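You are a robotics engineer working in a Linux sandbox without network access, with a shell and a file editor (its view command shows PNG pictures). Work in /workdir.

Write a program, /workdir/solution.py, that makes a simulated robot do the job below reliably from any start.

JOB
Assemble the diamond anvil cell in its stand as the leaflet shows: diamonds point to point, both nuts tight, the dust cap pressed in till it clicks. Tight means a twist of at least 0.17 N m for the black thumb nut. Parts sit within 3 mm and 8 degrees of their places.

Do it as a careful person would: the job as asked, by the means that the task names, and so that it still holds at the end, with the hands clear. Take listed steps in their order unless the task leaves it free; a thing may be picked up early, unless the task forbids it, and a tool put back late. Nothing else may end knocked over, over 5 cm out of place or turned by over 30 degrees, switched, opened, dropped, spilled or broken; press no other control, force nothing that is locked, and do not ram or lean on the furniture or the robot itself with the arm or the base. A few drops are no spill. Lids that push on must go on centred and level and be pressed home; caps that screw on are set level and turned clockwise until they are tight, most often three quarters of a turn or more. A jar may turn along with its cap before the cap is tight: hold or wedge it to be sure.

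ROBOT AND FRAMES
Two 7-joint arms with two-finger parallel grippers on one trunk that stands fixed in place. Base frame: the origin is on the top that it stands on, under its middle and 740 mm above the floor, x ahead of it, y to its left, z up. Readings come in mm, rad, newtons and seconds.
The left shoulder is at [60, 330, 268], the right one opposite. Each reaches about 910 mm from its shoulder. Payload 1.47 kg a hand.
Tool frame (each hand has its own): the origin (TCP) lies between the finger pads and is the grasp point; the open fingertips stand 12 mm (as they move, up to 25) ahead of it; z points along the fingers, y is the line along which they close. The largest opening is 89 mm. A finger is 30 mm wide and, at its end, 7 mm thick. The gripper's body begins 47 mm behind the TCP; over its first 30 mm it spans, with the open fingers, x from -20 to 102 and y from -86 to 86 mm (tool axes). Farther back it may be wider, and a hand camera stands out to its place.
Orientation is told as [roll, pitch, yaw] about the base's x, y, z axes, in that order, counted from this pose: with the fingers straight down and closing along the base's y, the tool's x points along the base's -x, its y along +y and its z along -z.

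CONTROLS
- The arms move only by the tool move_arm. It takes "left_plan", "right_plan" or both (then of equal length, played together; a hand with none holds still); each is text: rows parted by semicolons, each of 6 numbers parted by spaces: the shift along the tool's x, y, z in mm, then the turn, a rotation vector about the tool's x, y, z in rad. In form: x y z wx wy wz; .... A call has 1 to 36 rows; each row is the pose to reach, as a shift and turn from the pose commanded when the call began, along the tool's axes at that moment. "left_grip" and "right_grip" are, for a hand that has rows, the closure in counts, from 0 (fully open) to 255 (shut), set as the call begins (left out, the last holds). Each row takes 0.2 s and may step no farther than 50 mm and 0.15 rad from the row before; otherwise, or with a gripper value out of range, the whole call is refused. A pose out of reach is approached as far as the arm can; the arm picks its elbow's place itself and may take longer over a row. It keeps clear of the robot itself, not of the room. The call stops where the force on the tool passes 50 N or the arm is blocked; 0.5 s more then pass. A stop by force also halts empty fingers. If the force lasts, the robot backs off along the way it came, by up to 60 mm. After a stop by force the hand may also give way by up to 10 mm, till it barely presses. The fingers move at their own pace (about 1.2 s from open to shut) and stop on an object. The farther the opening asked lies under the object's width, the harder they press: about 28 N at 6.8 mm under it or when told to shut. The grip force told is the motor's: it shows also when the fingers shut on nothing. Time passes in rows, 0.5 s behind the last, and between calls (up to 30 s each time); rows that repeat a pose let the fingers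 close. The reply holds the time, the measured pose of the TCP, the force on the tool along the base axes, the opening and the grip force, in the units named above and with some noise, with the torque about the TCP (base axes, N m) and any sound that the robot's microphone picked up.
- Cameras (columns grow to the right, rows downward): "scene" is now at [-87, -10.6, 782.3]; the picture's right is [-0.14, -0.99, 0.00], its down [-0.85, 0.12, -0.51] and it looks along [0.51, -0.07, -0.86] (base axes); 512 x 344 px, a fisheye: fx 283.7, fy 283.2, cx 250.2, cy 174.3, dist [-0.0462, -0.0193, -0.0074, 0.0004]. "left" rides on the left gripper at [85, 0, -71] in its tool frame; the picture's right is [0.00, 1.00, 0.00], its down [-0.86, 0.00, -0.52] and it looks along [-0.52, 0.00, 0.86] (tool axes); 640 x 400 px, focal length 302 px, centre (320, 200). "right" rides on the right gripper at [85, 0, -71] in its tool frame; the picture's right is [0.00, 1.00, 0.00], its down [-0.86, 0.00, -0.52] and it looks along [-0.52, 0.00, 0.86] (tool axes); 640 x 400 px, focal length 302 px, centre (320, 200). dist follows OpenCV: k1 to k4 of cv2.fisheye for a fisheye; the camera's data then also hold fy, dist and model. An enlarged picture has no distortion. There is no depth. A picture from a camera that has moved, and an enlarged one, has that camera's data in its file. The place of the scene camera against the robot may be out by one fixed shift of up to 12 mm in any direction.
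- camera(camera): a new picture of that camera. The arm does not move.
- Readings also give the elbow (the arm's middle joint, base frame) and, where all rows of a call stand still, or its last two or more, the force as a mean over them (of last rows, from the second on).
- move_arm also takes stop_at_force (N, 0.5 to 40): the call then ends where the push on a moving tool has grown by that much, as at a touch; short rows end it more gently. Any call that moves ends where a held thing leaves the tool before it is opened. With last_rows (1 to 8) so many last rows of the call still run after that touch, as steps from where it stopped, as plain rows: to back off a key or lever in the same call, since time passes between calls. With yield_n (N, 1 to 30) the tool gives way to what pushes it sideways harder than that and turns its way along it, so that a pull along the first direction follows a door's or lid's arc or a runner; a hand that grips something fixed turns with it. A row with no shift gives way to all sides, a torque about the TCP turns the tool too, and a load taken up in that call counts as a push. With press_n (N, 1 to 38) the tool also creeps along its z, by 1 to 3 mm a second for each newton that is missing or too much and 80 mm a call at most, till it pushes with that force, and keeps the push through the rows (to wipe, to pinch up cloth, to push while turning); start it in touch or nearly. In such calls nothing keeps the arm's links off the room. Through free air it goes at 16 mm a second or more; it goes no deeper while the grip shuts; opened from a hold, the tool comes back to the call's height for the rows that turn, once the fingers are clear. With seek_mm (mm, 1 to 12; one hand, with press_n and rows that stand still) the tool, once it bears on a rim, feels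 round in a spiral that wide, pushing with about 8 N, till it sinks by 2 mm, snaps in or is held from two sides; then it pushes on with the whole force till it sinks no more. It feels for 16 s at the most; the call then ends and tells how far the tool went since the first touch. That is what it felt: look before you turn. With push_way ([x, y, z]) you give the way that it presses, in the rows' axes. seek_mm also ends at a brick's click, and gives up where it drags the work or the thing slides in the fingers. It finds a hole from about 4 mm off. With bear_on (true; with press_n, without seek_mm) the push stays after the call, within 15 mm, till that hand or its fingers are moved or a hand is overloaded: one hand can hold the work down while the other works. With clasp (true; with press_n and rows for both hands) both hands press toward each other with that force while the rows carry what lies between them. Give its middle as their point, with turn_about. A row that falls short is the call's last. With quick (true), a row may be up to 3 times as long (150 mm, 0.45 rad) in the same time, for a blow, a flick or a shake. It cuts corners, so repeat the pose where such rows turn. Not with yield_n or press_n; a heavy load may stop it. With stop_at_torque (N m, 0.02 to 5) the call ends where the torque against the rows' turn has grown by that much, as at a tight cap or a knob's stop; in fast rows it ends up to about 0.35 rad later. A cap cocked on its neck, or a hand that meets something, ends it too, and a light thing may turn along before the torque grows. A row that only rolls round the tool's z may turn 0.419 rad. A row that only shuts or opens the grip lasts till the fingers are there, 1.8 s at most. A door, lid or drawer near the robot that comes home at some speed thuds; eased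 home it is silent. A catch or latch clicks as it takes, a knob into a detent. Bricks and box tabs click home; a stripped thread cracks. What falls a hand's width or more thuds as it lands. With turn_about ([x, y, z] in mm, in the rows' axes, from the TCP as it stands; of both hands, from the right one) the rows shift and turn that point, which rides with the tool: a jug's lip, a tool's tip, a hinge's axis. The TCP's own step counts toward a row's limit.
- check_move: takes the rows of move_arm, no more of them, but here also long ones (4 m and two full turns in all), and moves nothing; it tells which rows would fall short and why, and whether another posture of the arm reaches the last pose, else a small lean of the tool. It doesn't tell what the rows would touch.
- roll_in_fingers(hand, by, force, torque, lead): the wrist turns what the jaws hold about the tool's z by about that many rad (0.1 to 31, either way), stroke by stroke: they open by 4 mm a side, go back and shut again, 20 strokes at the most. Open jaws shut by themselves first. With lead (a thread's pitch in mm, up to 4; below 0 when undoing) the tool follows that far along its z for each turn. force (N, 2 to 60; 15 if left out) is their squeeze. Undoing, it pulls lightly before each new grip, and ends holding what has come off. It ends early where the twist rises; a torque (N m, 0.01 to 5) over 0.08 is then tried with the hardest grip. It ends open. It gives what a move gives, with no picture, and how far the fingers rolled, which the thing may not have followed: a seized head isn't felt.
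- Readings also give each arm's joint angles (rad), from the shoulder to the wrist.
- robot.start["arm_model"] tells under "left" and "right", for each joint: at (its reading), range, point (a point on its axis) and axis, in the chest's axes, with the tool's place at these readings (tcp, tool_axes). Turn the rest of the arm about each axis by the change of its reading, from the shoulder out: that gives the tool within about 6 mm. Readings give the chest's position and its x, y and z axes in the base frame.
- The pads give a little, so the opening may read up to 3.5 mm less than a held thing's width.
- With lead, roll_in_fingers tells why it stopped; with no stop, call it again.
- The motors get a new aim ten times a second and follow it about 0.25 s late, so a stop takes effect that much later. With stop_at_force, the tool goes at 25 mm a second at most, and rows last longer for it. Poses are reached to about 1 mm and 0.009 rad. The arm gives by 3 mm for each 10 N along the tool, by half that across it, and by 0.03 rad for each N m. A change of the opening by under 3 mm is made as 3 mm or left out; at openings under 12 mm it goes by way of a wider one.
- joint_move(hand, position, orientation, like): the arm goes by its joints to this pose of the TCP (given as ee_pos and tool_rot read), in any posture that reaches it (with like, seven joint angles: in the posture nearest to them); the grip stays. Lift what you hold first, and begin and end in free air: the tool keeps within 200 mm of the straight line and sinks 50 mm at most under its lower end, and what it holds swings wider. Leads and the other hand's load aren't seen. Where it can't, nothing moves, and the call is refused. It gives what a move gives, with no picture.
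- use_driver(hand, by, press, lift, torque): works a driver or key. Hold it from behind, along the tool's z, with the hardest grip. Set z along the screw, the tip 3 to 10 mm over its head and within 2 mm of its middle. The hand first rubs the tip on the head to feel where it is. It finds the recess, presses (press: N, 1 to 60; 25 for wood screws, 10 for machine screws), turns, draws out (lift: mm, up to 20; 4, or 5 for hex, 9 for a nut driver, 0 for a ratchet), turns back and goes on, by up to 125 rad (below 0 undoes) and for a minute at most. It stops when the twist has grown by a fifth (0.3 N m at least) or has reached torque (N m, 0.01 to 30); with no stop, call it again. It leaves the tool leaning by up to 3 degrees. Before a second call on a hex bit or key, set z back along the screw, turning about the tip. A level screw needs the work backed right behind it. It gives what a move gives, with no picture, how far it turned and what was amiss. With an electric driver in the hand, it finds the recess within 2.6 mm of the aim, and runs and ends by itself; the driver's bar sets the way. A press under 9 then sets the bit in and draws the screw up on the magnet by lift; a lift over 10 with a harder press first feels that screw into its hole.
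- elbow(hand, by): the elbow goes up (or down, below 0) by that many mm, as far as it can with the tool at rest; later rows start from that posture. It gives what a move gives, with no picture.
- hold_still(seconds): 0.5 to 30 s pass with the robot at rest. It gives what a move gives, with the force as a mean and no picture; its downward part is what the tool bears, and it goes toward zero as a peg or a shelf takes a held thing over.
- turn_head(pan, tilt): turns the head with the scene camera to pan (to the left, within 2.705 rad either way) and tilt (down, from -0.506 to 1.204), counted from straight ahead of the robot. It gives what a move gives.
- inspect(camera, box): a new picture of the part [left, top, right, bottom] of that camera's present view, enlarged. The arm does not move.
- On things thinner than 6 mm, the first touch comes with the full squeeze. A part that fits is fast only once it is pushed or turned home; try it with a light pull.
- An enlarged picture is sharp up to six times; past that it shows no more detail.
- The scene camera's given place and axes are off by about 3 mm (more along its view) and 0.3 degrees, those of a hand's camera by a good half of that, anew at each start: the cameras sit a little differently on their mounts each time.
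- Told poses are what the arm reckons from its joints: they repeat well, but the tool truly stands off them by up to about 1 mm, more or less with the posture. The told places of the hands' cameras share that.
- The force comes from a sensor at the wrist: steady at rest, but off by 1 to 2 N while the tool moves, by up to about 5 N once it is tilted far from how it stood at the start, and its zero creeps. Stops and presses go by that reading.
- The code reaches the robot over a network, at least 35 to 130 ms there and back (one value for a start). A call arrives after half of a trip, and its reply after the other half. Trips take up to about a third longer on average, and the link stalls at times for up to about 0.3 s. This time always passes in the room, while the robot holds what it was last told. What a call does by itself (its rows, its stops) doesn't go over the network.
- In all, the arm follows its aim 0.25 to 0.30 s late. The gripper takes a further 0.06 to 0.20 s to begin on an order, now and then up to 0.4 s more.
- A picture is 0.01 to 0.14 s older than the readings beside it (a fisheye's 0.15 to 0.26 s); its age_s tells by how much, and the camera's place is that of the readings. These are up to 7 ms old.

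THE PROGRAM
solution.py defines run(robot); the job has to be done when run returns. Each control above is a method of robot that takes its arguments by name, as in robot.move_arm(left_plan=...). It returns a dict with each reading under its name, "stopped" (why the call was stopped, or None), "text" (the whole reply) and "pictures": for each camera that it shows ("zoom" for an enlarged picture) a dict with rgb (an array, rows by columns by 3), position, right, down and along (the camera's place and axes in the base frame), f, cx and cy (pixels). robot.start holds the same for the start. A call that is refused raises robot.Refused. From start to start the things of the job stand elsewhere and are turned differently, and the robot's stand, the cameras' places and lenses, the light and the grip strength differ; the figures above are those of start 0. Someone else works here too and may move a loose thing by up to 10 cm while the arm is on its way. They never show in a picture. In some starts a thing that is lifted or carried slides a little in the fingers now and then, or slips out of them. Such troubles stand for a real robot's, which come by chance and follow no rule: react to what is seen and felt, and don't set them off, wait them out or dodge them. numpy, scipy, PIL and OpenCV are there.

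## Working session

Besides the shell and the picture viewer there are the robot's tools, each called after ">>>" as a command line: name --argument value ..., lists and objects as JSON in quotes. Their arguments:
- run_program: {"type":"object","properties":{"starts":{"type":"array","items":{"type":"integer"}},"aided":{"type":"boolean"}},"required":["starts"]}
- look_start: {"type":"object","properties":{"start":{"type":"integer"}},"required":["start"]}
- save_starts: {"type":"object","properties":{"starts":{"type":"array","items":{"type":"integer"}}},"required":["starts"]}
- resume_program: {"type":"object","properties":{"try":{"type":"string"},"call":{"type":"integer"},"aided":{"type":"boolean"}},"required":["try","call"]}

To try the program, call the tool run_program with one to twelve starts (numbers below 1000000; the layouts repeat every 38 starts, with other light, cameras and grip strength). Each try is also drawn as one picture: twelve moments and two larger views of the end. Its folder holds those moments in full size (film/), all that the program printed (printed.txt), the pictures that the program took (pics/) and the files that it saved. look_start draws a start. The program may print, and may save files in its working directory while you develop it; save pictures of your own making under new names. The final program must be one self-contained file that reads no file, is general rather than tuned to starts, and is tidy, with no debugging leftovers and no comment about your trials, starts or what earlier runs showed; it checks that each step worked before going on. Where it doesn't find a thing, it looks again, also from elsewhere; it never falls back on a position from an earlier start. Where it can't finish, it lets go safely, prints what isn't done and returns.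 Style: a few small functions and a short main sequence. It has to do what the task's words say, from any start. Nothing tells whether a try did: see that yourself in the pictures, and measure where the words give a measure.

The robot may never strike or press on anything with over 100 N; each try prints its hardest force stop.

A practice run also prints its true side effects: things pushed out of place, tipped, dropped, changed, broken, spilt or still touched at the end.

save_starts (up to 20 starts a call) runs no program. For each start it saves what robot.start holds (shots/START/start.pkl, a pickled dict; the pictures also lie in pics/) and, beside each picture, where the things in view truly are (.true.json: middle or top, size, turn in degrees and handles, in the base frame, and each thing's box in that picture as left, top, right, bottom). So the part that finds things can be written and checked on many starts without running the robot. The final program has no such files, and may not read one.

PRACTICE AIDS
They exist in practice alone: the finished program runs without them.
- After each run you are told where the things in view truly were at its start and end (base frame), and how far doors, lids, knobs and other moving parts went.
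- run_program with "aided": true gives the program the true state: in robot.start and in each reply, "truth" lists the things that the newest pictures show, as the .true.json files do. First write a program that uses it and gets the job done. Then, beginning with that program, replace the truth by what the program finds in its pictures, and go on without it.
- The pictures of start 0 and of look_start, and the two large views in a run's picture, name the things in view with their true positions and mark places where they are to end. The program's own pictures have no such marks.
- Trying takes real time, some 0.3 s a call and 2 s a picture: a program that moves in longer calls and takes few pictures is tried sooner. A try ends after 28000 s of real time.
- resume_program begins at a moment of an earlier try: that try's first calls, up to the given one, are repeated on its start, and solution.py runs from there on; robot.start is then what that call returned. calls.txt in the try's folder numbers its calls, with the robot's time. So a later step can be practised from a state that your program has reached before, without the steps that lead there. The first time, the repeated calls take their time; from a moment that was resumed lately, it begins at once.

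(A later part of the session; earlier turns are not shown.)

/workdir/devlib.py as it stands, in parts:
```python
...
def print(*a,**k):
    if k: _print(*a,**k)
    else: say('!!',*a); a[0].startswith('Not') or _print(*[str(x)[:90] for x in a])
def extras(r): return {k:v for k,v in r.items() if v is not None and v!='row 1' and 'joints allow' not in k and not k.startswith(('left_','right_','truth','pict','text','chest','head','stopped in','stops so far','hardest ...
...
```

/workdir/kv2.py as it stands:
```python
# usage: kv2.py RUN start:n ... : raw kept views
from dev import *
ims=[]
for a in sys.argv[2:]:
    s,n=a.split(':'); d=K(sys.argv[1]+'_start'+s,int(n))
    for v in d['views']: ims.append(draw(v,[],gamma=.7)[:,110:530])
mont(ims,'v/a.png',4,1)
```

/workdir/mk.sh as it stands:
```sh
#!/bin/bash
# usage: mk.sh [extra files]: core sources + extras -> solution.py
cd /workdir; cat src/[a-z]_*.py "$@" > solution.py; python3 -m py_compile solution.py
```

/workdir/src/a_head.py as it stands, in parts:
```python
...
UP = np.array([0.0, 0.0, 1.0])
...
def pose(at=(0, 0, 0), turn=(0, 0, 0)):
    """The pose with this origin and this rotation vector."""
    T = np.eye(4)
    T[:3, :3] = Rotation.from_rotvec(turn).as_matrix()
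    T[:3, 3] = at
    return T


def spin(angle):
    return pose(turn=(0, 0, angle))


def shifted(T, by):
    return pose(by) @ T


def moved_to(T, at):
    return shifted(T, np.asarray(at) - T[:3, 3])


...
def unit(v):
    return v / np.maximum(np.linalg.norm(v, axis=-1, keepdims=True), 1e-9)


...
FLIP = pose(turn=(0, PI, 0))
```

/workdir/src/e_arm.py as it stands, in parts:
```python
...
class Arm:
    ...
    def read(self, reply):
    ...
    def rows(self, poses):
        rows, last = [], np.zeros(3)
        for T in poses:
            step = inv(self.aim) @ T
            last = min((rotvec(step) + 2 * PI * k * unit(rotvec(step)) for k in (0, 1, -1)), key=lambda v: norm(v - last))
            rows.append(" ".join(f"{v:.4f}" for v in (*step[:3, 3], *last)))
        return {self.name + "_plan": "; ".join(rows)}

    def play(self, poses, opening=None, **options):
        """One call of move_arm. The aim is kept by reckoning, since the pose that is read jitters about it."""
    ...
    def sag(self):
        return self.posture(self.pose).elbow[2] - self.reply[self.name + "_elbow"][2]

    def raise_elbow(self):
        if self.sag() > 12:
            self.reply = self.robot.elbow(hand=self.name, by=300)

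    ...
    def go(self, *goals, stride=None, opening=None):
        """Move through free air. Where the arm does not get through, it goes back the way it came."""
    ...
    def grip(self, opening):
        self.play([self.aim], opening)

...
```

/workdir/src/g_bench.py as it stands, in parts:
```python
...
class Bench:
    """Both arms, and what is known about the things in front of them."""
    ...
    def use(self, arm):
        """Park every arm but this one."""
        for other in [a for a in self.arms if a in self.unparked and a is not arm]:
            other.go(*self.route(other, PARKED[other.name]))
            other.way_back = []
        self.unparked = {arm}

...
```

>>> run_program --starts '[2,3,5,7,8,9,14,16]' --aided true

```text
start 2: the program ran to its end; ended at 1795 s after 947 calls; force stops 0; side effects: none; picture: runs/030_start2/film.png
truly, at the start (base frame, mm): blue loading stand middle [203.0, -51.0, 13.0], turned 19.0 degrees; brass rocker middle [150.0, -150.0, 11.0], turned 9.0 degrees; studded platen middle [275.0, 156.0, 46.0], turned -88.0 degrees; drilled platen middle [177.0, 176.0, 12.0], turned 41.0 degrees; copper gasket ring middle [156.0, -210.0, 15.0], turned 3.0 degrees; guide pin middle [317.0, -193.0, 38.0], turned 84.0 degrees; blue spring stack middle [363.0, -294.0, 5.0], turned 154.0 degrees; guide pin middle [312.0, -241.0, 38.0], turned 84.0 degrees; black thumb nut middle [349.0, -369.0, 8.0], turned -84.0 degrees; black thumb nut middle [281.0, -338.0, 16.0], turned 98.0 degrees; sponge middle [433.0, -604.0, 126.0]; anvil cell leaflet middle [520.0, -81.0, 133.0], turned -89.0 degrees; lint-free cloth middle [241.0, -583.0, 111.0], its own corners [[329.0, -656.0, 111.0], [314.0, -499.0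, 112.0], [157.0, -512.0, 113.0], [172.0, -668.0, 111.0]], 100% lying open; sponge middle [543.0, -614.0, 126.0]; platen board middle [293.0, 118.0, 4.0], turned -94.0 degrees; anvil board middle [246.0, -259.0, 11.0], turned -96.0 degrees
truly, at the end (base frame, mm): blue loading stand middle [202.0, -49.0, 13.0], turned 18.0 degrees; studded platen middle [202.0, -50.0, 57.0], turned 18.0 degrees; drilled platen middle [202.0, -51.0, 71.0], turned 19.0 degrees; diamond anvil middle [202.0, -50.0, 60.0], turned 104.0 degrees; guide pin middle [212.0, -29.0, 52.0], turned -130.0 degrees; blue spring stack middle [363.0, -294.0, 5.0], turned 154.0 degrees; guide pin middle [191.0, -71.0, 52.0], turned 124.0 degrees; blue spring stack middle [236.0, -356.0, 13.0], turned 62.0 degrees; black thumb nut middle [349.0, -369.0, 8.0], turned -84.0 degrees; black thumb nut middle [281.0, -338.0, 16.0], turned 98.0 degrees; red dust cap middle [202.0, -50.0, 82.0], turned -84.0 degrees; lint-free cloth middle [241.0, -583.0, 111.0], its own corners [[329.0, -656.0, 111.0], [314.0, -499.0, 112.0], [157.0, -512.0, 113.0], [172.0, -668.0, 111.0]], 100% lying open; sponge middle [433.0, -604.0, 126.0]; blue lab t-shirt middle [493.0, 333.0, 48.0], its own corners (two of the hem, then the upper outer ends) [[495.0, 428.0, 8.0], [511.0, 321.0, 6.0], [372.0, 426.0, 16.0], [560.0, 396.0, 5.0]], the middle of its top edge [450.0, 226.0, 8.0], 12% lying open; laundry basket middle [470.0, 327.0, 45.0], turned 174.0 degrees; sponge middle [543.0, -614.0, 126.0]
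diamond anvil: the right arm dropped
diamond anvil: the right arm dropped
guide pin: the right arm dropped
guide pin: the right arm dropped
guide pin: it is not in sight
drilled platen: it does not go into its seat
dust cap: the right arm stopped in row 20 (right hand): the arm was blocked (arm near the 
dust cap: the left arm fell short
dust cap: the right arm dropped

start 3: the program ran to its end; ended at 1851 s after 998 calls; force stops 0; side effects: none; picture: runs/030_start3/film.png
truly, at the start (base frame, mm): blue loading stand middle [352.0, -5.0, 13.0], turned -103.0 degrees; diamond anvil middle [324.0, -119.0, 8.0], turned 49.0 degrees; studded platen middle [301.0, 171.0, 46.0], turned 70.0 degrees; drilled platen middle [188.0, 115.0, 14.0], turned 151.0 degrees; diamond anvil middle [312.0, -207.0, 18.0], turned 91.0 degrees; copper gasket ring middle [279.0, -231.0, 15.0], turned 87.0 degrees; guide pin middle [367.0, -158.0, 38.0], turned 91.0 degrees; blue spring stack middle [412.0, -288.0, 9.0], turned -82.0 degrees; guide pin middle [368.0, -206.0, 38.0], turned 91.0 degrees; blue spring stack middle [416.0, -324.0, 5.0], turned 1.0 degrees; black thumb nut middle [321.0, -316.0, 16.0], turned 110.0 degrees; black thumb nut middle [371.0, -121.0, 10.0], turned 2.0 degrees; anvil board middle [305.0, -231.0, 11.0], turned -89.0 degrees; anvil cell leaflet middle [587.0, 17.0, 133.0], turned -89.0 degrees; platen board middle [285.0, 165.0, 4.0], turned -83.0 degrees; lint-free cloth middle [337.0, -554.0, 111.0], its own corners [[433.0, -616.0, 111.0], [399.0, -462.0, 112.0], [245.0, -493.0, 113.0], [279.0, -646.0, 111.0]], 100% lying open
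truly, at the end (base frame, mm): blue loading stand middle [351.0, -7.0, 13.0], turned -104.0 degrees; studded platen middle [351.0, -6.0, 57.0], turned 76.0 degrees; drilled platen middle [350.0, -6.0, 71.0], turned 76.0 degrees; diamond anvil middle [350.0, -5.0, 60.0], turned 140.0 degrees; guide pin middle [339.0, 14.0, 52.0], turned 92.0 degrees; blue spring stack middle [412.0, -288.0, 9.0], turned -82.0 degrees; blue spring stack middle [416.0, -324.0, 5.0], turned 1.0 degrees; black thumb nut middle [321.0, -316.0, 16.0], turned 110.0 degrees; black thumb nut middle [374.0, -120.0, 10.0], turned 9.0 degrees; red dust cap middle [262.0, -226.0, 17.0], turned -142.0 degrees; lint-free cloth middle [337.0, -554.0, 111.0], its own corners [[433.0, -616.0, 111.0], [399.0, -462.0, 112.0], [245.0, -493.0, 113.0], [279.0, -646.0, 111.0]], 100% lying open; blue lab t-shirt middle [481.0, 386.0, 48.0], its own corners (two of the hem, then the upper outer ends) [[472.0, 479.0, 8.0], [501.0, 375.0, 6.0], [350.0, 463.0, 16.0], [540.0, 456.0, 5.0]], the middle of its top edge [451.0, 274.0, 8.0], 12% lying open; sponge middle [530.0, -552.0, 126.0]; laundry basket middle [459.0, 377.0, 45.0], turned -179.0 degrees; platen board middle [285.0, 165.0, 4.0], turned -83.0 degrees; lint-free cloth middle [340.0, -753.0, 111.0], its own corners [[428.0, -827.0, 114.0], [414.0, -670.0, 111.0], [257.0, -682.0, 112.0], [271.0, -838.0, 111.0]], 100% lying open
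studded platen: the left arm dropped
studded platen: it is not in sight
copper gasket: the right arm dropped
guide pin: the right arm dropped
diamond anvil: it is not in sight
guide pin: the right arm dropped
drilled platen: it does not go into its seat
dust cap: the right arm dropped
dust cap: the fingers met something on the way down
dust cap: the fingers met something on the way down
dust cap: the fingers met something on the way down
dust cap: it is not in sight
dust cap: it is not in sight
dust cap: it is not in sight

start 5: the program ran to its end; ended at 1399 s after 748 calls; force stops 0; side effects: none; picture: runs/030_start5/film.png
truly, at the start (base frame, mm): blue loading stand middle [326.0, -126.0, 13.0], turned -130.0 degrees; brass rocker middle [256.0, -280.0, 14.0], turned -95.0 degrees; diamond anvil middle [294.0, -257.0, 16.0], turned 87.0 degrees; studded platen middle [366.0, 75.0, 46.0], turned -166.0 degrees; drilled platen middle [220.0, 55.0, 14.0], turned 27.0 degrees; copper gasket ring middle [300.0, -343.0, 15.0], turned -32.0 degrees; guide pin middle [350.0, -260.0, 38.0], turned 87.0 degrees; blue spring stack middle [389.0, -316.0, 9.0], turned 92.0 degrees; guide pin middle [347.0, -308.0, 38.0], turned 87.0 degrees; blue spring stack middle [294.0, -410.0, 13.0], turned -106.0 degrees; black thumb nut middle [386.0, -409.0, 9.0], turned 130.0 degrees; black thumb nut middle [400.0, -360.0, 12.0], turned 90.0 degrees; anvil cell leaflet middle [541.0, -136.0, 133.0], turned -92.0 degrees; platen board middle [301.0, 60.0, 4.0], turned -94.0 degrees; sponge middle [483.0, -665.0, 126.0]; lint-free cloth middle [290.0, -652.0, 111.0], its own corners [[381.0, -722.0, 111.0], [359.0, -566.0, 112.0], [203.0, -585.0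, 113.0], [225.0, -741.0, 111.0]], 100% lying open
truly, at the end (base frame, mm): blue loading stand middle [326.0, -126.0, 13.0], turned -130.0 degrees; brass rocker middle [326.0, -125.0, 33.0], turned -56.0 degrees; studded platen middle [326.0, -125.0, 57.0], turned 50.0 degrees; drilled platen middle [220.0, 55.0, 14.0], turned 27.0 degrees; diamond anvil middle [326.0, -125.0, 61.0], turned -52.0 degrees; copper gasket ring middle [326.0, -125.0, 52.0], turned 121.0 degrees; guide pin middle [350.0, -260.0, 38.0], turned 87.0 degrees; blue spring stack middle [389.0, -316.0, 9.0], turned 92.0 degrees; guide pin middle [347.0, -308.0, 38.0], turned 87.0 degrees; blue spring stack middle [294.0, -410.0, 13.0], turned -106.0 degrees; black thumb nut middle [386.0, -409.0, 9.0], turned 130.0 degrees; black thumb nut middle [400.0, -360.0, 12.0], turned 90.0 degrees; red dust cap middle [134.0, -384.0, 9.0], turned 34.0 degrees; lint-free cloth middle [290.0, -652.0, 111.0], its own corners [[381.0, -722.0, 111.0], [359.0, -566.0, 112.0], [203.0, -585.0, 113.0], [225.0, -741.0, 111.0]], 100% lying open; blue lab t-shirt middle [503.0, 274.0, 48.0], its own corners (two of the hem, then the upper outer ends) [[500.0, 368.0, 8.0], [521.0, 262.0, 6.0], [378.0, 361.0, 16.0], [567.0, 339.0, 5.0]], the middle of its top edge [464.0, 165.0, 8.0], 12% lying open; sponge middle [483.0, -665.0, 126.0]
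studded platen: the left arm stopped in row 16 (left hand): the held thing left the tool; 
studded platen: it is not in sight
copper gasket: the right arm dropped
diamond anvil: the right arm dropped
diamond anvil: the right arm stopped in row 8 (right hand): the held thing left the tool; 
diamond anvil: the right arm stopped in row 7 (right hand): the held thing left the tool; 
diamond anvil: the left arm stopped in row 1 (left hand): the held thing left the tool; th

start 7: the program ran to its end; ended at 1629 s after 840 calls; force stops 0; side effects: none; picture: runs/030_start7/film.png
truly, at the start (base frame, mm): blue loading stand middle [335.0, -44.0, 13.0], turned -16.0 degrees; brass rocker middle [233.0, -223.0, 14.0], turned -2.0 degrees; studded platen middle [381.0, 83.0, 46.0], turned 166.0 degrees; drilled platen middle [272.0, 159.0, 14.0], turned -147.0 degrees; copper gasket ring middle [229.0, -164.0, 13.0], turned 45.0 degrees; guide pin middle [398.0, -181.0, 38.0], turned 88.0 degrees; blue spring stack middle [409.0, -158.0, 13.0], turned 175.0 degrees; guide pin middle [396.0, -229.0, 38.0], turned 88.0 degrees; black thumb nut middle [368.0, -301.0, 16.0], turned -14.0 degrees; black thumb nut middle [439.0, -330.0, 9.0], turned -65.0 degrees; sponge middle [542.0, -583.0, 126.0]; anvil cell leaflet middle [567.0, -61.0, 133.0], turned -95.0 degrees; lint-free cloth middle [348.0, -575.0, 111.0], its own corners [[441.0, -642.0, 111.0], [415.0, -487.0, 112.0], [260.0, -510.0, 113.0], [286.0, -665.0, 111.0]], 100% lying open; anvil board middle [331.0, -251.0, 11.0], turned -92.0 degrees; sponge middle [652.0, -586.0, 126.0]; platen board middle [326.0, 147.0, 4.0], turned -92.0 degrees
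truly, at the end (base frame, mm): blue loading stand middle [335.0, -44.0, 13.0], turned -16.0 degrees; studded platen middle [335.0, -45.0, 57.0], turned 164.0 degrees; drilled platen middle [272.0, 159.0, 14.0], turned -147.0 degrees; diamond anvil middle [336.0, -44.0, 61.0], turned 48.0 degrees; copper gasket ring middle [336.0, -44.0, 52.0], turned -6.0 degrees; guide pin middle [362.0, -128.0, 4.0], turned 42.0 degrees; blue spring stack middle [409.0, -158.0, 13.0], turned 175.0 degrees; guide pin middle [355.0, -33.0, 52.0], turned 174.0 degrees; blue spring stack middle [312.0, -346.0, 13.0], turned 177.0 degrees; black thumb nut middle [368.0, -301.0, 16.0], turned -14.0 degrees; black thumb nut middle [438.0, -330.0, 9.0], turned -65.0 degrees; red dust cap middle [162.0, -241.0, 9.0], turned -30.0 degrees; lint-free cloth middle [348.0, -575.0, 111.0], its own corners [[441.0, -642.0, 111.0], [415.0, -487.0, 112.0], [260.0, -510.0, 113.0], [286.0, -665.0, 111.0]], 100% lying open; sponge middle [542.0, -583.0, 126.0]; blue lab t-shirt middle [537.0, 356.0, 48.0], its own corners (two of the hem, then the upper outer ends) [[532.0, 450.0, 8.0], [556.0, 345.0, 6.0], [410.0, 440.0, 16.0], [599.0, 424.0, 5.0]], the middle of its top edge [501.0, 246.0, 8.0], 12% lying open; laundry basket middle [514.0, 349.0, 45.0], turned 178.0 degrees
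brass rocker: the right arm dropped
guide pin: the right arm dropped
guide pin: it is not in sight
guide pin: it is not in sight
guide pin: the fingers met something on the way down
guide pin: the fingers met something on the way down
guide pin: it is not in sight
guide pin: it is not in sight
guide pin: it is not in sight
guide pin: it is not in sight

start 8: the program ran to its end; ended at 1584 s after 827 calls; force stops 0; side effects: none; picture: runs/030_start8/film.png
truly, at the start (base frame, mm): blue loading stand middle [307.0, -45.0, 13.0], turned -176.0 degrees; diamond anvil middle [287.0, -167.0, 8.0], turned 173.0 degrees; studded platen middle [366.0, 147.0, 46.0], turned 147.0 degrees; drilled platen middle [212.0, 129.0, 14.0], turned -150.0 degrees; copper gasket ring middle [188.0, -213.0, 15.0], turned 64.0 degrees; guide pin middle [339.0, -212.0, 38.0], turned 84.0 degrees; blue spring stack middle [366.0, -388.0, 7.0], turned -115.0 degrees; guide pin middle [335.0, -260.0, 38.0], turned 84.0 degrees; blue spring stack middle [319.0, -171.0, 5.0], turned -161.0 degrees; black thumb nut middle [351.0, -296.0, 16.0], turned 82.0 degrees; black thumb nut middle [325.0, -355.0, 16.0], turned 84.0 degrees; sponge middle [455.0, -622.0, 126.0]; sponge middle [565.0, -633.0, 126.0]; lint-free cloth middle [263.0, -601.0, 111.0], its own corners [[351.0, -674.0, 111.0], [336.0, -518.0, 112.0], [179.0, -530.0, 113.0], [194.0, -687.0, 111.0]], 100% lying open; anvil cell leaflet middle [537.0, -116.0, 133.0], turned -88.0 degrees; platen board middle [307.0, 111.0, 4.0], turned -96.0 degrees
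truly, at the end (base frame, mm): blue loading stand middle [307.0, -45.0, 13.0], turned -176.0 degrees; brass rocker middle [308.0, -46.0, 33.0], turned 90.0 degrees; studded platen middle [308.0, -46.0, 57.0], turned 4.0 degrees; drilled platen middle [309.0, -46.0, 71.0], turned -176.0 degrees; diamond anvil middle [309.0, -47.0, 60.0], turned 73.0 degrees; guide pin middle [323.0, -29.0, 52.0], turned 91.0 degrees; blue spring stack middle [366.0, -388.0, 7.0], turned -115.0 degrees; guide pin middle [293.0, -63.0, 52.0], turned -163.0 degrees; blue spring stack middle [319.0, -171.0, 5.0], turned -161.0 degrees; black thumb nut middle [351.0, -296.0, 16.0], turned 82.0 degrees; black thumb nut middle [325.0, -355.0, 16.0], turned 84.0 degrees; red dust cap middle [309.0, -46.0, 82.0], turned 105.0 degrees; lint-free cloth middle [263.0, -601.0, 111.0], its own corners [[351.0, -674.0, 111.0], [336.0, -518.0, 112.0], [179.0, -530.0, 113.0], [194.0, -687.0, 111.0]], 100% lying open; sponge middle [455.0, -622.0, 126.0]; blue lab t-shirt middle [516.0, 314.0, 48.0], its own corners (two of the hem, then the upper outer ends) [[517.0, 409.0, 8.0], [534.0, 302.0, 6.0], [395.0, 407.0, 16.0], [583.0, 377.0, 5.0]], the middle of its top edge [473.0, 207.0, 8.0], 12% lying open; laundry basket middle [493.0, 309.0, 45.0], turned 174.0 degrees
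brass rocker: it is not in sight
brass rocker: the right arm dropped
diamond anvil: it is not in sight
diamond anvil: the right arm dropped
guide pin: the right arm dropped
guide pin: the right arm dropped
dust cap: the right arm dropped
dust cap: there is no room for the hand

start 9: the program ran to its end; ended at 1355 s after 630 calls; force stops 0; side effects: dac rocker on the floor; picture: runs/030_start9/film.png
truly, at the start (base frame, mm): blue loading stand middle [342.0, -96.0, 13.0], turned 50.0 degrees; studded platen middle [199.0, 151.0, 46.0], turned 11.0 degrees; drilled platen middle [204.0, 21.0, 13.0], turned -4.0 degrees; copper gasket ring middle [271.0, -240.0, 15.0], turned 162.0 degrees; blue spring stack middle [361.0, -429.0, 5.0], turned -101.0 degrees; black thumb nut middle [361.0, -285.0, 16.0], turned -78.0 degrees; sponge middle [445.0, -661.0, 126.0]; sponge middle [555.0, -672.0, 126.0]; anvil cell leaflet middle [539.0, -109.0, 133.0], turned -95.0 degrees; lint-free cloth middle [253.0, -639.0, 111.0], its own corners [[341.0, -712.0, 111.0], [326.0, -556.0, 112.0], [170.0, -568.0, 113.0], [184.0, -724.0, 111.0]], 100% lying open; platen board middle [293.0, 83.0, 4.0], turned -94.0 degrees; anvil board middle [260.0, -315.0, 11.0], turned -96.0 degrees; blue lab t-shirt middle [510.0, 276.0, 48.0], its own corners (two of the hem, then the upper outer ends) [[512.0, 370.0, 8.0], [528.0, 263.0, 6.0], [390.0, 369.0, 16.0], [577.0, 339.0, 5.0]], the middle of its top edge [466.0, 169.0, 8.0], 12% lying open; laundry basket middle [487.0, 270.0, 45.0], turned 174.0 degrees; service report middle [474.0, -865.0, 110.0], its own corners [[371.0, -789.0, 110.0], [368.0, -937.0, 110.0], [578.0, -941.0, 110.0], [581.0, -793.0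, 111.0]], 100% lying open
truly, at the end (base frame, mm): blue loading stand middle [342.0, -96.0, 13.0], turned 50.0 degrees; diamond anvil middle [280.0, -203.0, 8.0], turned -118.0 degrees; studded platen middle [343.0, -96.0, 57.0], turned -130.0 degrees; drilled platen middle [204.0, 21.0, 13.0], turned -4.0 degrees; diamond anvil middle [271.0, -292.0, 18.0], turned 84.0 degrees; copper gasket ring middle [271.0, -240.0, 15.0], turned 162.0 degrees; guide pin middle [331.0, -250.0, 38.0], turned 84.0 degrees; blue spring stack middle [361.0, -429.0, 5.0], turned -101.0 degrees; guide pin middle [326.0, -297.0, 38.0], turned 84.0 degrees; blue spring stack middle [236.0, -404.0, 13.0], turned 51.0 degrees; black thumb nut middle [361.0, -285.0, 16.0], turned -78.0 degrees; black thumb nut middle [283.0, -353.0, 16.0], turned 37.0 degrees; red dust cap middle [191.0, -352.0, 17.0], turned 178.0 degrees; lint-free cloth middle [253.0, -639.0, 111.0], its own corners [[341.0, -712.0, 111.0], [326.0, -556.0, 112.0], [170.0, -568.0, 113.0], [184.0, -724.0, 111.0]], 100% lying open; sponge middle [445.0, -661.0, 126.0]; blue lab t-shirt middle [510.0, 276.0, 48.0], its own corners (two of the hem, then the upper outer ends) [[512.0, 370.0, 8.0], [528.0, 263.0, 6.0], [390.0, 369.0, 16.0], [577.0, 339.0, 5.0]], the middle of its top edge [466.0, 169.0, 8.0], 12% lying open
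studded platen: the left arm dropped
studded platen: it is not in sight
brass rocker: the right arm dropped
brass rocker: it is not in sight
brass rocker: it is not in sight
brass rocker: it is not in sight
brass rocker: it is not in sight
brass rocker: it is not in sight
brass rocker: it is not in sight
brass rocker: it is not in sight

start 14: the program ran to its end; ended at 1750 s after 793 calls; force stops 0; side effects: none; picture: runs/030_start14/film.png
truly, at the start (base frame, mm): blue loading stand middle [288.0, -163.0, 13.0], turned -10.0 degrees; brass rocker middle [166.0, -323.0, 10.0], turned -117.0 degrees; studded platen middle [363.0, 34.0, 46.0], turned -141.0 degrees; drilled platen middle [197.0, -27.0, 13.0], turned 47.0 degrees; diamond anvil middle [282.0, -324.0, 18.0], turned 84.0 degrees; copper gasket ring middle [178.0, -231.0, 11.0], turned -5.0 degrees; guide pin middle [342.0, -282.0, 38.0], turned 84.0 degrees; blue spring stack middle [385.0, -253.0, 9.0], turned -84.0 degrees; guide pin middle [337.0, -330.0, 38.0], turned 84.0 degrees; blue spring stack middle [360.0, -430.0, 13.0], turned 78.0 degrees; black thumb nut middle [333.0, -378.0, 16.0], turned 84.0 degrees; black thumb nut middle [435.0, -446.0, 8.0], turned 3.0 degrees; sponge middle [459.0, -692.0, 126.0]; lint-free cloth middle [266.0, -672.0, 111.0], its own corners [[355.0, -745.0, 111.0], [339.0, -588.0, 112.0], [183.0, -601.0, 113.0], [198.0, -758.0, 111.0]], 100% lying open; anvil cell leaflet middle [562.0, -180.0, 133.0], turned -97.0 degrees; platen board middle [308.0, 27.0, 4.0], turned -99.0 degrees
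truly, at the end (base frame, mm): blue loading stand middle [288.0, -171.0, 13.0], turned -12.0 degrees; brass rocker middle [166.0, -323.0, 10.0], turned -117.0 degrees; diamond anvil middle [237.0, -301.0, 16.0], turned -157.0 degrees; studded platen middle [288.0, -171.0, 57.0], turned -12.0 degrees; drilled platen middle [196.0, -27.0, 13.0], turned 47.0 degrees; diamond anvil middle [282.0, -324.0, 18.0], turned 84.0 degrees; copper gasket ring middle [178.0, -231.0, 11.0], turned -5.0 degrees; guide pin middle [342.0, -282.0, 38.0], turned 84.0 degrees; blue spring stack middle [385.0, -253.0, 9.0], turned -84.0 degrees; guide pin middle [337.0, -330.0, 38.0], turned 84.0 degrees; blue spring stack middle [360.0, -430.0, 13.0], turned 78.0 degrees; black thumb nut middle [333.0, -378.0, 16.0], turned 84.0 degrees; black thumb nut middle [435.0, -446.0, 8.0], turned 3.0 degrees; red dust cap middle [221.0, -368.0, 17.0], turned -59.0 degrees; lint-free cloth middle [266.0, -672.0, 111.0], its own corners [[355.0, -745.0, 111.0], [339.0, -588.0, 112.0], [183.0, -601.0, 113.0], [198.0, -758.0, 111.0]], 100% lying open; sponge middle [459.0, -692.0, 126.0]
studded platen: the left arm fell short
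studded platen: the left arm fell short
studded platen: the right arm dropped
studded platen: it is not in sight
brass rocker: it is not in sight
brass rocker: the right arm fell short
brass rocker: it is not in sight
brass rocker: it is not in sight
brass rocker: it is not in sight
brass rocker: the fingers did not close on it
brass rocker: it is not in sight
brass rocker: it is not in sight

start 16: the program ran to its end; ended at 2772 s after 1349 calls; force stops 0; side effects: none; picture: runs/030_start16/film.png
truly, at the start (base frame, mm): blue loading stand middle [339.0, -50.0, 13.0], turned -68.0 degrees; brass rocker middle [202.0, -261.0, 14.0], turned 57.0 degrees; studded platen middle [354.0, 164.0, 46.0], turned -126.0 degrees; drilled platen middle [222.0, 173.0, 14.0], turned 66.0 degrees; copper gasket ring middle [203.0, -178.0, 15.0], turned -104.0 degrees; guide pin middle [357.0, -186.0, 38.0], turned 86.0 degrees; blue spring stack middle [341.0, -321.0, 13.0], turned -50.0 degrees; guide pin middle [354.0, -234.0, 38.0], turned 86.0 degrees; black thumb nut middle [387.0, -232.0, 16.0], turned -9.0 degrees; black thumb nut middle [375.0, -373.0, 8.0], turned -109.0 degrees; anvil cell leaflet middle [562.0, -42.0, 133.0], turned -85.0 degrees; sponge middle [487.0, -592.0, 126.0]; lint-free cloth middle [294.0, -579.0, 111.0], its own corners [[385.0, -648.0, 111.0], [364.0, -492.0, 112.0], [208.0, -511.0, 113.0], [229.0, -667.0, 111.0]], 100% lying open; sponge middle [597.0, -599.0, 126.0]; platen board middle [295.0, 139.0, 4.0], turned -101.0 degrees; blue lab t-shirt middle [514.0, 346.0, 48.0], its own corners (two of the hem, then the upper outer ends) [[512.0, 440.0, 8.0], [532.0, 334.0, 6.0], [389.0, 434.0, 16.0],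 [578.0, 411.0, 5.0]], the middle of its top edge [474.0, 237.0, 8.0], 12% lying open
truly, at the end (base frame, mm): blue loading stand middle [339.0, -50.0, 13.0], turned -68.0 degrees; brass rocker middle [339.0, -49.0, 33.0], turned 104.0 degrees; diamond anvil middle [341.0, -53.0, 46.0], turned -144.0 degrees; studded platen middle [339.0, -50.0, 57.0], turned -68.0 degrees; drilled platen middle [214.0, -69.0, 6.0], turned 105.0 degrees; diamond anvil middle [349.0, -69.0, 51.0], turned -151.0 degrees; copper gasket ring middle [346.0, -62.0, 48.0], turned -22.0 degrees; guide pin middle [318.0, -40.0, 52.0], turned -62.0 degrees; blue spring stack middle [341.0, -321.0, 13.0], turned -50.0 degrees; guide pin middle [365.0, -61.0, 52.0], turned 126.0 degrees; blue spring stack middle [273.0, -366.0, 5.0], turned 32.0 degrees; black thumb nut middle [387.0, -232.0, 16.0], turned -9.0 degrees; black thumb nut middle [375.0, -373.0, 8.0], turned -109.0 degrees; red dust cap middle [103.0, -226.0, 9.0], turned 116.0 degrees; lint-free cloth middle [294.0, -579.0, 111.0], its own corners [[385.0, -648.0, 111.0], [364.0, -492.0, 112.0], [208.0, -511.0, 113.0], [229.0, -667.0, 111.0]], 100% lying open; sponge middle [487.0, -592.0, 126.0]
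brass rocker: the right arm dropped
diamond anvil: the right arm dropped
diamond anvil: it is not in sight
guide pin: the right arm dropped
guide pin: there is no room for the hand
guide pin: it is not in sight
guide pin: there is no room for the hand
guide pin: the right arm dropped
guide pin: it is not in sight
guide pin: it is not in sight
guide pin: it is not in sight
guide pin: it is not in sight
drilled platen: it does not go into its seat
diamond anvil: it is not in sight
diamond anvil: it is not in sight
diamond anvil: it is not in sight
diamond anvil: it is not in sight
diamond anvil: it is not in sight
diamond anvil: it is not in sight
diamond anvil: it is not in sight
diamond anvil: it is not in sight
```

```bash
cd /workdir && sed -i "s/; a\[0\].startswith('Not') or _print(\*\[str(x)\[:90\] for x in a\])//" devlib.py && cat > ev <<'E'
#!/bin/bash
# ev RUN_startS from_pattern nlines : compact log
W=${W:-150} /workdir/lg $1 "$2" | grep -v "'sf': 40" | sed -E "s/ real [0-9]+ cpu.*//; s/ t [0-9.]+$//; s/(-> [A-Z]+ .*) \|.*/\1/; s/None \|.*/None/; s/examine /ex /; s/F \[([^]]*)\]//" | head -${3:-30}
E
chmod +x ev; ./ev 030_start14 . 12; ./ev 030_start14 'step 0 STUDDED' 60
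```

```text
-- survey STUDDED call 0
look round k1
mount right [ 2.1 -1.7 0.1] [-1.4 -7.7 4. ] [ 288.8 -163.4 -0. ] t0 h-10
 #36  [214.5, -183.4, 223.1]  w 88.8 {'left hand out of reach, approached as far as the arm can': 'row 7 (row 7: the arm would meet
 #37  [214.4, -183.0, 223.0]  w 88.8 {'left hand out of reach, approached as far as the arm can': 'row 1 (row 1: the arm would meet
 #38  [214.4, -183.1, 222.9]  w 88.8 {'left hand out of reach, approached as far as the arm can': 'row 1 (row 1: the arm would meet
 #39  [214.4, -183.1, 222.9]  w 88.8 {'left hand out of reach, approached as far as the arm can': 'row 1 (row 1: the arm would meet
 #40  [214.4, -183.1, 222.9]  w 88.8 {'left hand out of reach, approached as far as the arm can': 'row 1 (row 1: the arm would meet
!! studded platen: the left arm fell short
-- survey STUDDED call 41
look round k2
mount right [ 1.5 -1.7 0. ] [-0.9 -5.2 2.6] [ 288.6 -163.3 -0. ] t0 h-10
== step 0 STUDDED call 244
 ex k23 [363.8 34.4 8. ] -> STUDDED [363.1 33.8 6.6] t0 h38 err [ 0.3 -0.1 -1.4] true t0
 take_hold right cost 1.0 [363.3 33.9 34.9] lean [-0.1 0.4] yaw -142 hold phi 0 at [ 0. 0. 28.3] w48 direct True 0s
 #253 {'sf': 5} [363.4, 33.5, 34.7]  w 54.0 
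 insert right cost -0.2 [ 288.7 -162.7 47.4] lean [-0.1 -0.2] yaw 170 0s
 DROP at [303. -77.1 67.2]
!! studded platen: the right arm dropped
-- survey STUDDED call 259
 set_down right cost 0.6 [307.9 27.9 35.6] lean [0. 0.] yaw -135 1s
 #263 {'sf': 4} [307.6, 27.3, 75.5]  w 5.5 {'touch'}
look round k24
 ex k25 [270 68 14] -> None
 ex k26 [296 116 7] -> None
 ex k27 [322 78 14] -> None
 ex k28 [234 84 14] -> None
 ex k29 [ 186 -336 14] -> None
 ex k30 [ 216 -414 14] -> None
 ex k31 [ 260 -136 24] -> None
 ex k32 [ 328 -150 24] -> None
 ex k33 [ 150 -500 7] -> None
 ex k34 [ 480 -158 33] -> None
== step 0 STUDDED call 342
 ex k35 [308.1 27. 47.9] -> None
!! studded platen: it is not in sight
-- survey STUDDED call 348
look round k36
 ex k37 [ 288.5 -170.5 23. ] -> None
 ex k38 [300. 65. 8.] -> STUDDED [300.1 64.3 8.3] t0 h122 err [-0. 0.3 0.3] true t0
 ex k39 [ 166 -324 7] -> ROCKER [ 166.3 -323.7 10.3] t36 h174 err [ 0.3 -0.7 0.3] true t36
 ex k40 [ 282 -324 14] -> ANVIL [ 281.2 -324.6 18.4] t180 h-180 err [-0.8 -0.6 -0.6] true t180
== step 0 STUDDED call 389
 ex k41 [300.1 64.3 8.3] -> STUDDED [300.1 64.3 8.2] t0 h122 err [0. 0.3 0.2] true t0
 take_hold left cost -0.4 [300.1 64.3 36.6] lean [ 0.1 -0.2] yaw 122 hold phi 0 at [ 0. 0. 28.3] w48 direct True 0s
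 #399 {'sf': 5} [300.7, 64.8, 36.6]  w 54.0 
 insert left cost -0.2 [ 288.1 -170.5 47.3] lean [-0. 0.2] yaw 168 0s
 in hand k42 [-0.9 -0. -0.1] [-0. 0.2 0.1] err [ 0.7 -0.3 -0.1] true t0 STUDDED:110/0.65
 stand k43 [ 0. -0.2 0. ] 0.13
 insert left cost -0.2 [ 289.2 -170.9 47.2] lean [0. 0.4] yaw 168 0s
 #408 {'sf': 4} [288.8, -170.7, 47.4]  w 48.0 {'touch'}
== step 0 STUDDED call 410
 ex k44 [ 288.4 -170.5 19.3] -> STUDDED [ 287.8 -170.9 18.5] t0 h168 err [ 0. 0.1 -0.5] true t0
== step 1 ROCKER call 417
 ex k45 [ 166.3 -323.7 10.3] -> None
!! brass rocker: it is not in sight
-- survey ROCKER call 423
look round k46
 ex k47 [ 288.6 -170.7 37. ] -> None
 ex k48 [ 166 -324 7] -> ROCKER [ 167.2 -322.9 11.1] t36 h174 err [1.2 0.1 1.1] true t36
== step 1 ROCKER call 449
 ex k49 [ 167.2 -322.9 11.1] -> ROCKER [ 166.2 -323.8 10.4] t36 h174 err [ 0.2 -0.8 0.4] true t36
 take_hold right cost 11.8 [ 163.9 -315.9 37.3] lean [-24.1 21.8] yaw -165 hold phi 60 at [12.9 0. 25. ] w22 direct False 2s
 #459  [166.2, -306.0, 85.6]  w 28.0 {'right hand out of reach, approached as far as the arm can': "row 2 (row 2: the arm would me
 #460  [166.2, -306.1, 85.7]  w 28.0 {'right hand out of reach, approached as far as the arm can': "row 1 (row 1: the arm would me
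 #461  [166.2, -306.1, 85.7]  w 28.0 {'right hand out of reach, approached as far as the arm can': "row 1 (row 1: the arm would me
 #462  [166.2, -306.1, 85.7]  w 28.0 {'right hand out of reach, approached as far as the arm can': "row 1 (row 1: the arm would me
!! brass rocker: the right arm fell short
-- survey ROCKER call 465
look round k50
 ex k51 [ 288.4 -170.5 37. ] -> None
 ex k52 [ 166 -324 7] -> ROCKER [ 166.1 -323.7 10.1] t36 h174 err [ 0.1 -0.7 0.1] true t36
```

```bash
cd /workdir && export OMP_NUM_THREADS=1 OPENBLAS_NUM_THREADS=1; grep -E '^mount|#36 |#459 ' runs/030_start14/log.txt | sed 's/out of reach.*can//' | cut -c1-200; ./ev 030_start14 'survey ROCKER call 465' 50 | grep -v -E '^look|^--|^=='; grep -E 'examine k(45|53) ' runs/030_start14/log.txt; python3 kv2.py 030 14:45 14:49
```

```text
mount right [ 2.1 -1.7  0.1] [-1.4 -7.7  4. ] [ 288.8 -163.4   -0. ] t0 h-10
      #36 move_arm {} [214.5, -183.4, 223.1] F [0.1, -0.3, -0.1] w 88.8 {'left hand ': 'row 7 (row 7: the arm would meet the other arm; short by 7.0 mm and 0.052 rad)'}
mount right [ 1.5 -1.7  0. ] [-0.9 -5.2  2.6] [ 288.6 -163.3   -0. ] t0 h-10
mount right [ 1.7 -1.7 -0.1] [-1.  -6.   1.6] [ 288.8 -163.4   -0. ] t0 h-10
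mount left [-0.9 -0.3 -1.5] [-0.5  0.6 -0.8] [ 289.  -162.8   -0. ] t0 h-10
      #459 move_arm {} [166.2, -306.0, 85.6] F [-0.3, -0.1, -0.4] w 28.0 {'right hand ': "row 2 (row 2: the arm would meet the robot's body; short by 20.0 mm and 0.0 rad)"}
 ex k51 [ 288.4 -170.5 37. ] -> None
 ex k52 [ 166 -324 7] -> ROCKER [ 166.1 -323.7 10.1] t36 h174 err [ 0.1 -0.7 0.1] true t36
 ex k53 [ 166.1 -323.7 10.1] -> None
!! brass rocker: it is not in sight
 ex k55 [ 288.4 -170.9 37. ] -> None
 ex k56 [ 166 -324 7] -> None
 ex k57 [ 294 -142 24] -> None
 ex k58 [ 334 -200 24] -> None
 ex k59 [228 54 14] -> None
 ex k60 [ 184 -358 14] -> None
!! brass rocker: it is not in sight
 ex k62 [ 288.5 -170.5 37. ] -> None
 ex k63 [ 302 -204 24] -> None
 ex k64 [ 188 -304 14] -> None
 ex k65 [234 86 14] -> None
 ex k66 [ 186 -336 14] -> None
!! brass rocker: it is not in sight
 ex k68 [ 288.5 -170.5 37. ] -> None
 ex k69 [ 166 -324 7] -> ROCKER [ 166.5 -323.6 10.3] t36 h174 err [ 0.5 -0.6 0.3] true t36
 ex k70 [ 166.5 -323.6 10.3] -> ROCKER [ 166.6 -323.6 10.5] t36 h174 err [ 0.6 -0.6 0.5] true t36
 take_hold right cost 12.4 [ 170.4 -314.2 35.6] lean [-27. 36.6] yaw 12 hold phi 75 at [-13. 0. 23.8] w22 direct False 2s
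 #635  [168.7, -305.2, 70.0]  w 28.5 {'right hand out of reach, approached as far as the arm can': "row 1 (row 1: the arm would me
 #636 {'sf': 5} [169.0, -305.1, 69.8]  w 28.5 {'right hand out of reach, approached as far as the arm can': "row 1 (row 1: the arm
!! brass rocker: the fingers did not close on it
 ex k72 [ 288.6 -170.6 37. ] -> None
 ex k73 [ 166 -324 7] -> None
 ex k74 [ 300 -142 24] -> None
 ex k75 [ 334 -200 24] -> None
 ex k76 [ 302 -204 24] -> None
 ex k77 [228 54 14] -> None
!! brass rocker: it is not in sight
 ex k79 [ 288.3 -170.6 37. ] -> None
 ex k80 [ 190 -300 14] -> None
  examine k45 [ 166.3 -323.7   10.3] -> None | ROCKER:71/0.56x ROCKER:68/0.55x
  examine k53 [ 166.1 -323.7   10.1] -> None | ROCKER:59/0.53x ROCKER:53/0.51x
```

View /workdir/v/a.png

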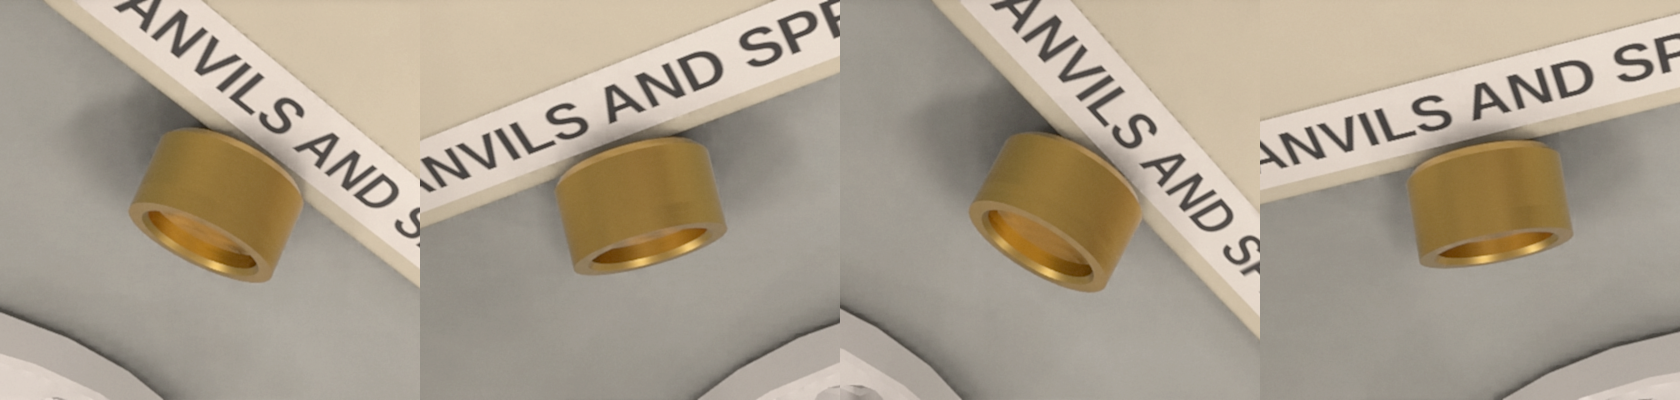

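```bash
cd /workdir && sed -n '450,465p' runs/030_start14/calls.txt | tr '\n' ';'; cat > scan3.py <<'E'

def run(robot):
    np.set_printoptions(precision=2,suppress=True,linewidth=200)
    f=open('o.txt','w'); P=lambda *a: print(*a,file=f,flush=True)
    b=Bench(robot); arm=b.arms[1]; b.use(arm)
    mk=lambda at,lean,yaw: pose(at,np.radians([*lean,0]))@spin(np.radians(yaw))@FLIP
    def chk(poses):
        t=robot.check_move(**arm.rows(poses))['text']; return t[t.index('fall short'):][:170].replace('\n',' ') if 'fall short' in t else 'ok'
    def st(tag): P(tag,arm.pose[:3,3],'w',arm.opening,'elbow',arm.reply['right_elbow'],'sag %.0f'%arm.sag(),arm.reply['right_joint angles'],[v for k,v in arm.reply.items() if 'reach' in k])
    for T in mk((163.9,-315.9,37.3),(-24.1,21.8),-165),mk((170.4,-314.2,35.6),(-27,36.6),12):
        way=unit(UP-T[2,1]*T[:3,1])
        arm.go(moved_to(T,(260,-300,200)),opening=88); arm.go(shifted(T,30*way+70*UP)); arm.raise_elbow(); st('above')
        for w in (88,28):
            arm.grip(w)
            P(w,'straight',chk([shifted(T,z*UP) for z in (100,60,30,0)]))
            P(w,'way',chk([shifted(T,30*way+z*UP) for z in (40,20,0)]+[T]))
            P(w,'fine',chk([shifted(T,30*way+z*UP) for z in range(60,-1,-5)]+[T]))
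        arm.play([shifted(T,30*way+z*UP) for z in (40,20,0)]); st('down')
        P('check',chk([shifted(T,30*way),T]),'|',chk([T]))
        for by in (-15,-30):
            arm.read(robot.elbow(hand='right',by=by)); st('elbow')
            P('check',chk([shifted(T,30*way),T]))
        arm.raise_elbow()
        arm.go(shifted(T,30*way+90*UP),moved_to(T,(260,-300,200)))
E
./mk.sh scan3.py
```

```text
450 1003.8 s check_move;451 1007.9 s move_arm;452 1008.0 s inspect;453 1008.2 s check_move;454 1012.3 s move_arm;455 1012.5 s inspect;456 1016.6 s check_move;457 1018.5 s move_arm;458 1020.5 s move_arm;459 1021.6 s move_arm;460 1022.5 s move_arm;461 1023.4 s move_arm;462 1024.3 s move_arm;463 1026.2 s move_arm;464 1028.0 s move_arm;465 1029.1 s move_arm;
```

>>> run_program --starts '[14]' --aided true

```text
start 14: the program ran to its end; ended at 52 s after 50 calls; force stops 0; side effects: none; picture: runs/031_start14/film.png
truly, at the start (base frame, mm): blue loading stand middle [288.0, -163.0, 13.0], turned -10.0 degrees; brass rocker middle [166.0, -323.0, 10.0], turned -117.0 degrees; studded platen middle [363.0, 34.0, 46.0], turned -141.0 degrees; drilled platen middle [197.0, -27.0, 13.0], turned 47.0 degrees; diamond anvil middle [282.0, -324.0, 18.0], turned 84.0 degrees; copper gasket ring middle [178.0, -231.0, 11.0], turned -5.0 degrees; guide pin middle [342.0, -282.0, 38.0], turned 84.0 degrees; blue spring stack middle [385.0, -253.0, 9.0], turned -84.0 degrees; guide pin middle [337.0, -330.0, 38.0], turned 84.0 degrees; blue spring stack middle [360.0, -430.0, 13.0], turned 78.0 degrees; black thumb nut middle [333.0, -378.0, 16.0], turned 84.0 degrees; black thumb nut middle [435.0, -446.0, 8.0], turned 3.0 degrees; sponge middle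 [459.0, -692.0, 126.0]; lint-free cloth middle [266.0, -672.0, 111.0], its own corners [[355.0, -745.0, 111.0], [339.0, -588.0, 112.0], [183.0, -601.0, 113.0], [198.0, -758.0, 111.0]], 100% lying open; anvil cell leaflet middle [562.0, -180.0, 133.0], turned -97.0 degrees; platen board middle [308.0, 27.0, 4.0], turned -99.0 degrees
truly, at the end (base frame, mm): blue loading stand middle [288.0, -163.0, 13.0], turned -10.0 degrees; brass rocker middle [166.0, -323.0, 10.0], turned -117.0 degrees; diamond anvil middle [237.0, -301.0, 16.0], turned -157.0 degrees; studded platen middle [363.0, 34.0, 46.0], turned -141.0 degrees; drilled platen middle [197.0, -27.0, 13.0], turned 47.0 degrees; diamond anvil middle [282.0, -324.0, 18.0], turned 84.0 degrees; copper gasket ring middle [178.0, -231.0, 11.0], turned -5.0 degrees; guide pin middle [342.0, -282.0, 38.0], turned 84.0 degrees; blue spring stack middle [385.0, -253.0, 9.0], turned -84.0 degrees; guide pin middle [337.0, -330.0, 38.0], turned 84.0 degrees; black thumb nut middle [333.0, -378.0, 16.0], turned 84.0 degrees; black thumb nut middle [435.0, -446.0, 8.0], turned 3.0 degrees; red dust cap middle [221.0, -368.0, 17.0], turned -59.0 degrees; anvil board middle [271.0, -348.0, 11.0], turned -96.0 degrees; blue lab t-shirt middle [517.0, 245.0, 48.0], its own corners (two of the hem, then the upper outer ends) [[518.0, 339.0, 8.0], [535.0, 232.0, 6.0], [396.0, 337.0, 16.0], [583.0, 308.0, 5.0]], the middle of its top edge [474.0, 137.0, 8.0], 12% lying open; laundry basket middle [494.0, 239.0, 45.0], turned 174.0 degrees
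```

```bash
cd /workdir && cut -c1-260 runs/031_start14/o.txt
```

```text
above [ 161.2 -308.   135.9] w 88.8 elbow [-114.0, -357.8, 508.1] sag 8 [0.253, -0.799, 0.323, 2.944, 0.014, 1.499, 0.155] ['row 1']
88 straight ok
88 way ok
88 fine ok
28 straight fall short: row 2, 3, 4 (row 2: the arm would meet the robot's body; short by 16.0 mm and 0.0 rad; another posture of the arm reaches the last pose)
28 way fall short: row 1, 2, 3, 4 (row 1: the arm would meet the robot's body; short by 7.0 mm and 0.0 rad; another posture of the arm reaches the last pose)
28 fine fall short: row 5, 6, 7, 8, 9, 10, 11, 12, 13, 14 (row 5: the arm would meet the robot's body; short by 7.0 mm and 0.0 rad; another posture of the arm reaches the last po
down [ 161.2 -307.7  113.7] w 28.0 elbow [-100.0, -353.1, 518.0] sag 8 [0.253, -0.738, 0.342, 2.985, 0.024, 1.403, 0.176] ["row 1 (row 1: the arm would meet the robot's body; short by 7.0 mm and 0.0 rad)"]
check fall short: row 1, 2 (row 1: the arm would meet the robot's body; short by 48.0 mm and 0.0 rad; another posture of the arm reaches the last pose) | fall short: row 1 (row 1: the arm would meet the robot's body; short by 77.0 mm and 0.0 rad; another postu
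elbow [ 161.  -307.6  113.8] w 28.0 elbow [-117.1, -323.1, 507.0] sag 18 [0.106, -0.789, 0.511, 2.985, 0.122, 1.412, 0.073] []
check fall short: row 1, 2 (row 1: the arm would meet the robot's body; short by 48.0 mm and 0.0 rad; another posture of the arm reaches the last pose)
elbow [ 161.  -307.5  113.8] w 28.0 elbow [-117.1, -323.1, 507.0] sag 18 [0.106, -0.789, 0.51, 2.985, 0.122, 1.412, 0.073] []
check fall short: row 1, 2 (row 1: the arm would meet the robot's body; short by 48.0 mm and 0.0 rad; another posture of the arm reaches the last pose)
above [ 167.5 -306.   134.8] w 88.5 elbow [15.1, -385.1, 556.9] sag 2 [0.712, -0.41, -0.241, 2.784, -0.173, 1.552, -2.749] []
88 straight ok
88 way ok
88 fine ok
28 straight fall short: row 2, 3, 4 (row 2: the arm would meet the robot's body; short by 10.0 mm and 0.0 rad; another posture of the arm reaches the last pose)
28 way fall short: row 2, 3, 4 (row 2: the arm would meet the robot's body; short by 21.0 mm and 0.0 rad; another posture of the arm reaches the last pose)
28 fine fall short: row 6, 7, 8, 9, 10, 11, 12, 13, 14 (row 6: the arm would meet the robot's body; short by 5.0 mm and 0.0 rad; another posture of the arm reaches the last pose)
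down [ 166.7 -305.5  105.3] w 28.0 elbow [37.0, -368.0, 562.1] sag 1 [0.714, -0.314, -0.255, 2.813, -0.168, 1.429, -2.749] ["row 2 (row 2: the arm would meet the robot's body; short by 21.0 mm and 0.0 rad)"]
check fall short: row 1, 2 (row 1: the arm would meet the robot's body; short by 41.0 mm and 0.0 rad; another posture of the arm reaches the last pose) | fall short: row 1 (row 1: the arm would meet the robot's body; short by 70.0 mm and 0.0 rad; another postu
elbow [ 167.2 -305.7  105.4] w 28.0 elbow [65.0, -421.1, 551.2] sag 12 [1.215, -0.414, -0.78, 2.803, -0.309, 1.477, -2.581] []
check fall short: row 1, 2 (row 1: the arm would meet the robot's body; short by 41.0 mm and 0.0 rad; another posture of the arm reaches the last pose)
elbow [ 167.2 -305.7  105.3] w 28.0 elbow [96.9, -478.0, 523.8] sag 39 [1.503, -0.599, -1.091, 2.789, -0.449, 1.559, -2.402] []
check fall short: row 1, 2 (row 1: the arm would meet the robot's body; short by 41.0 mm and 0.0 rad; another posture of the arm reaches the last pose)
```

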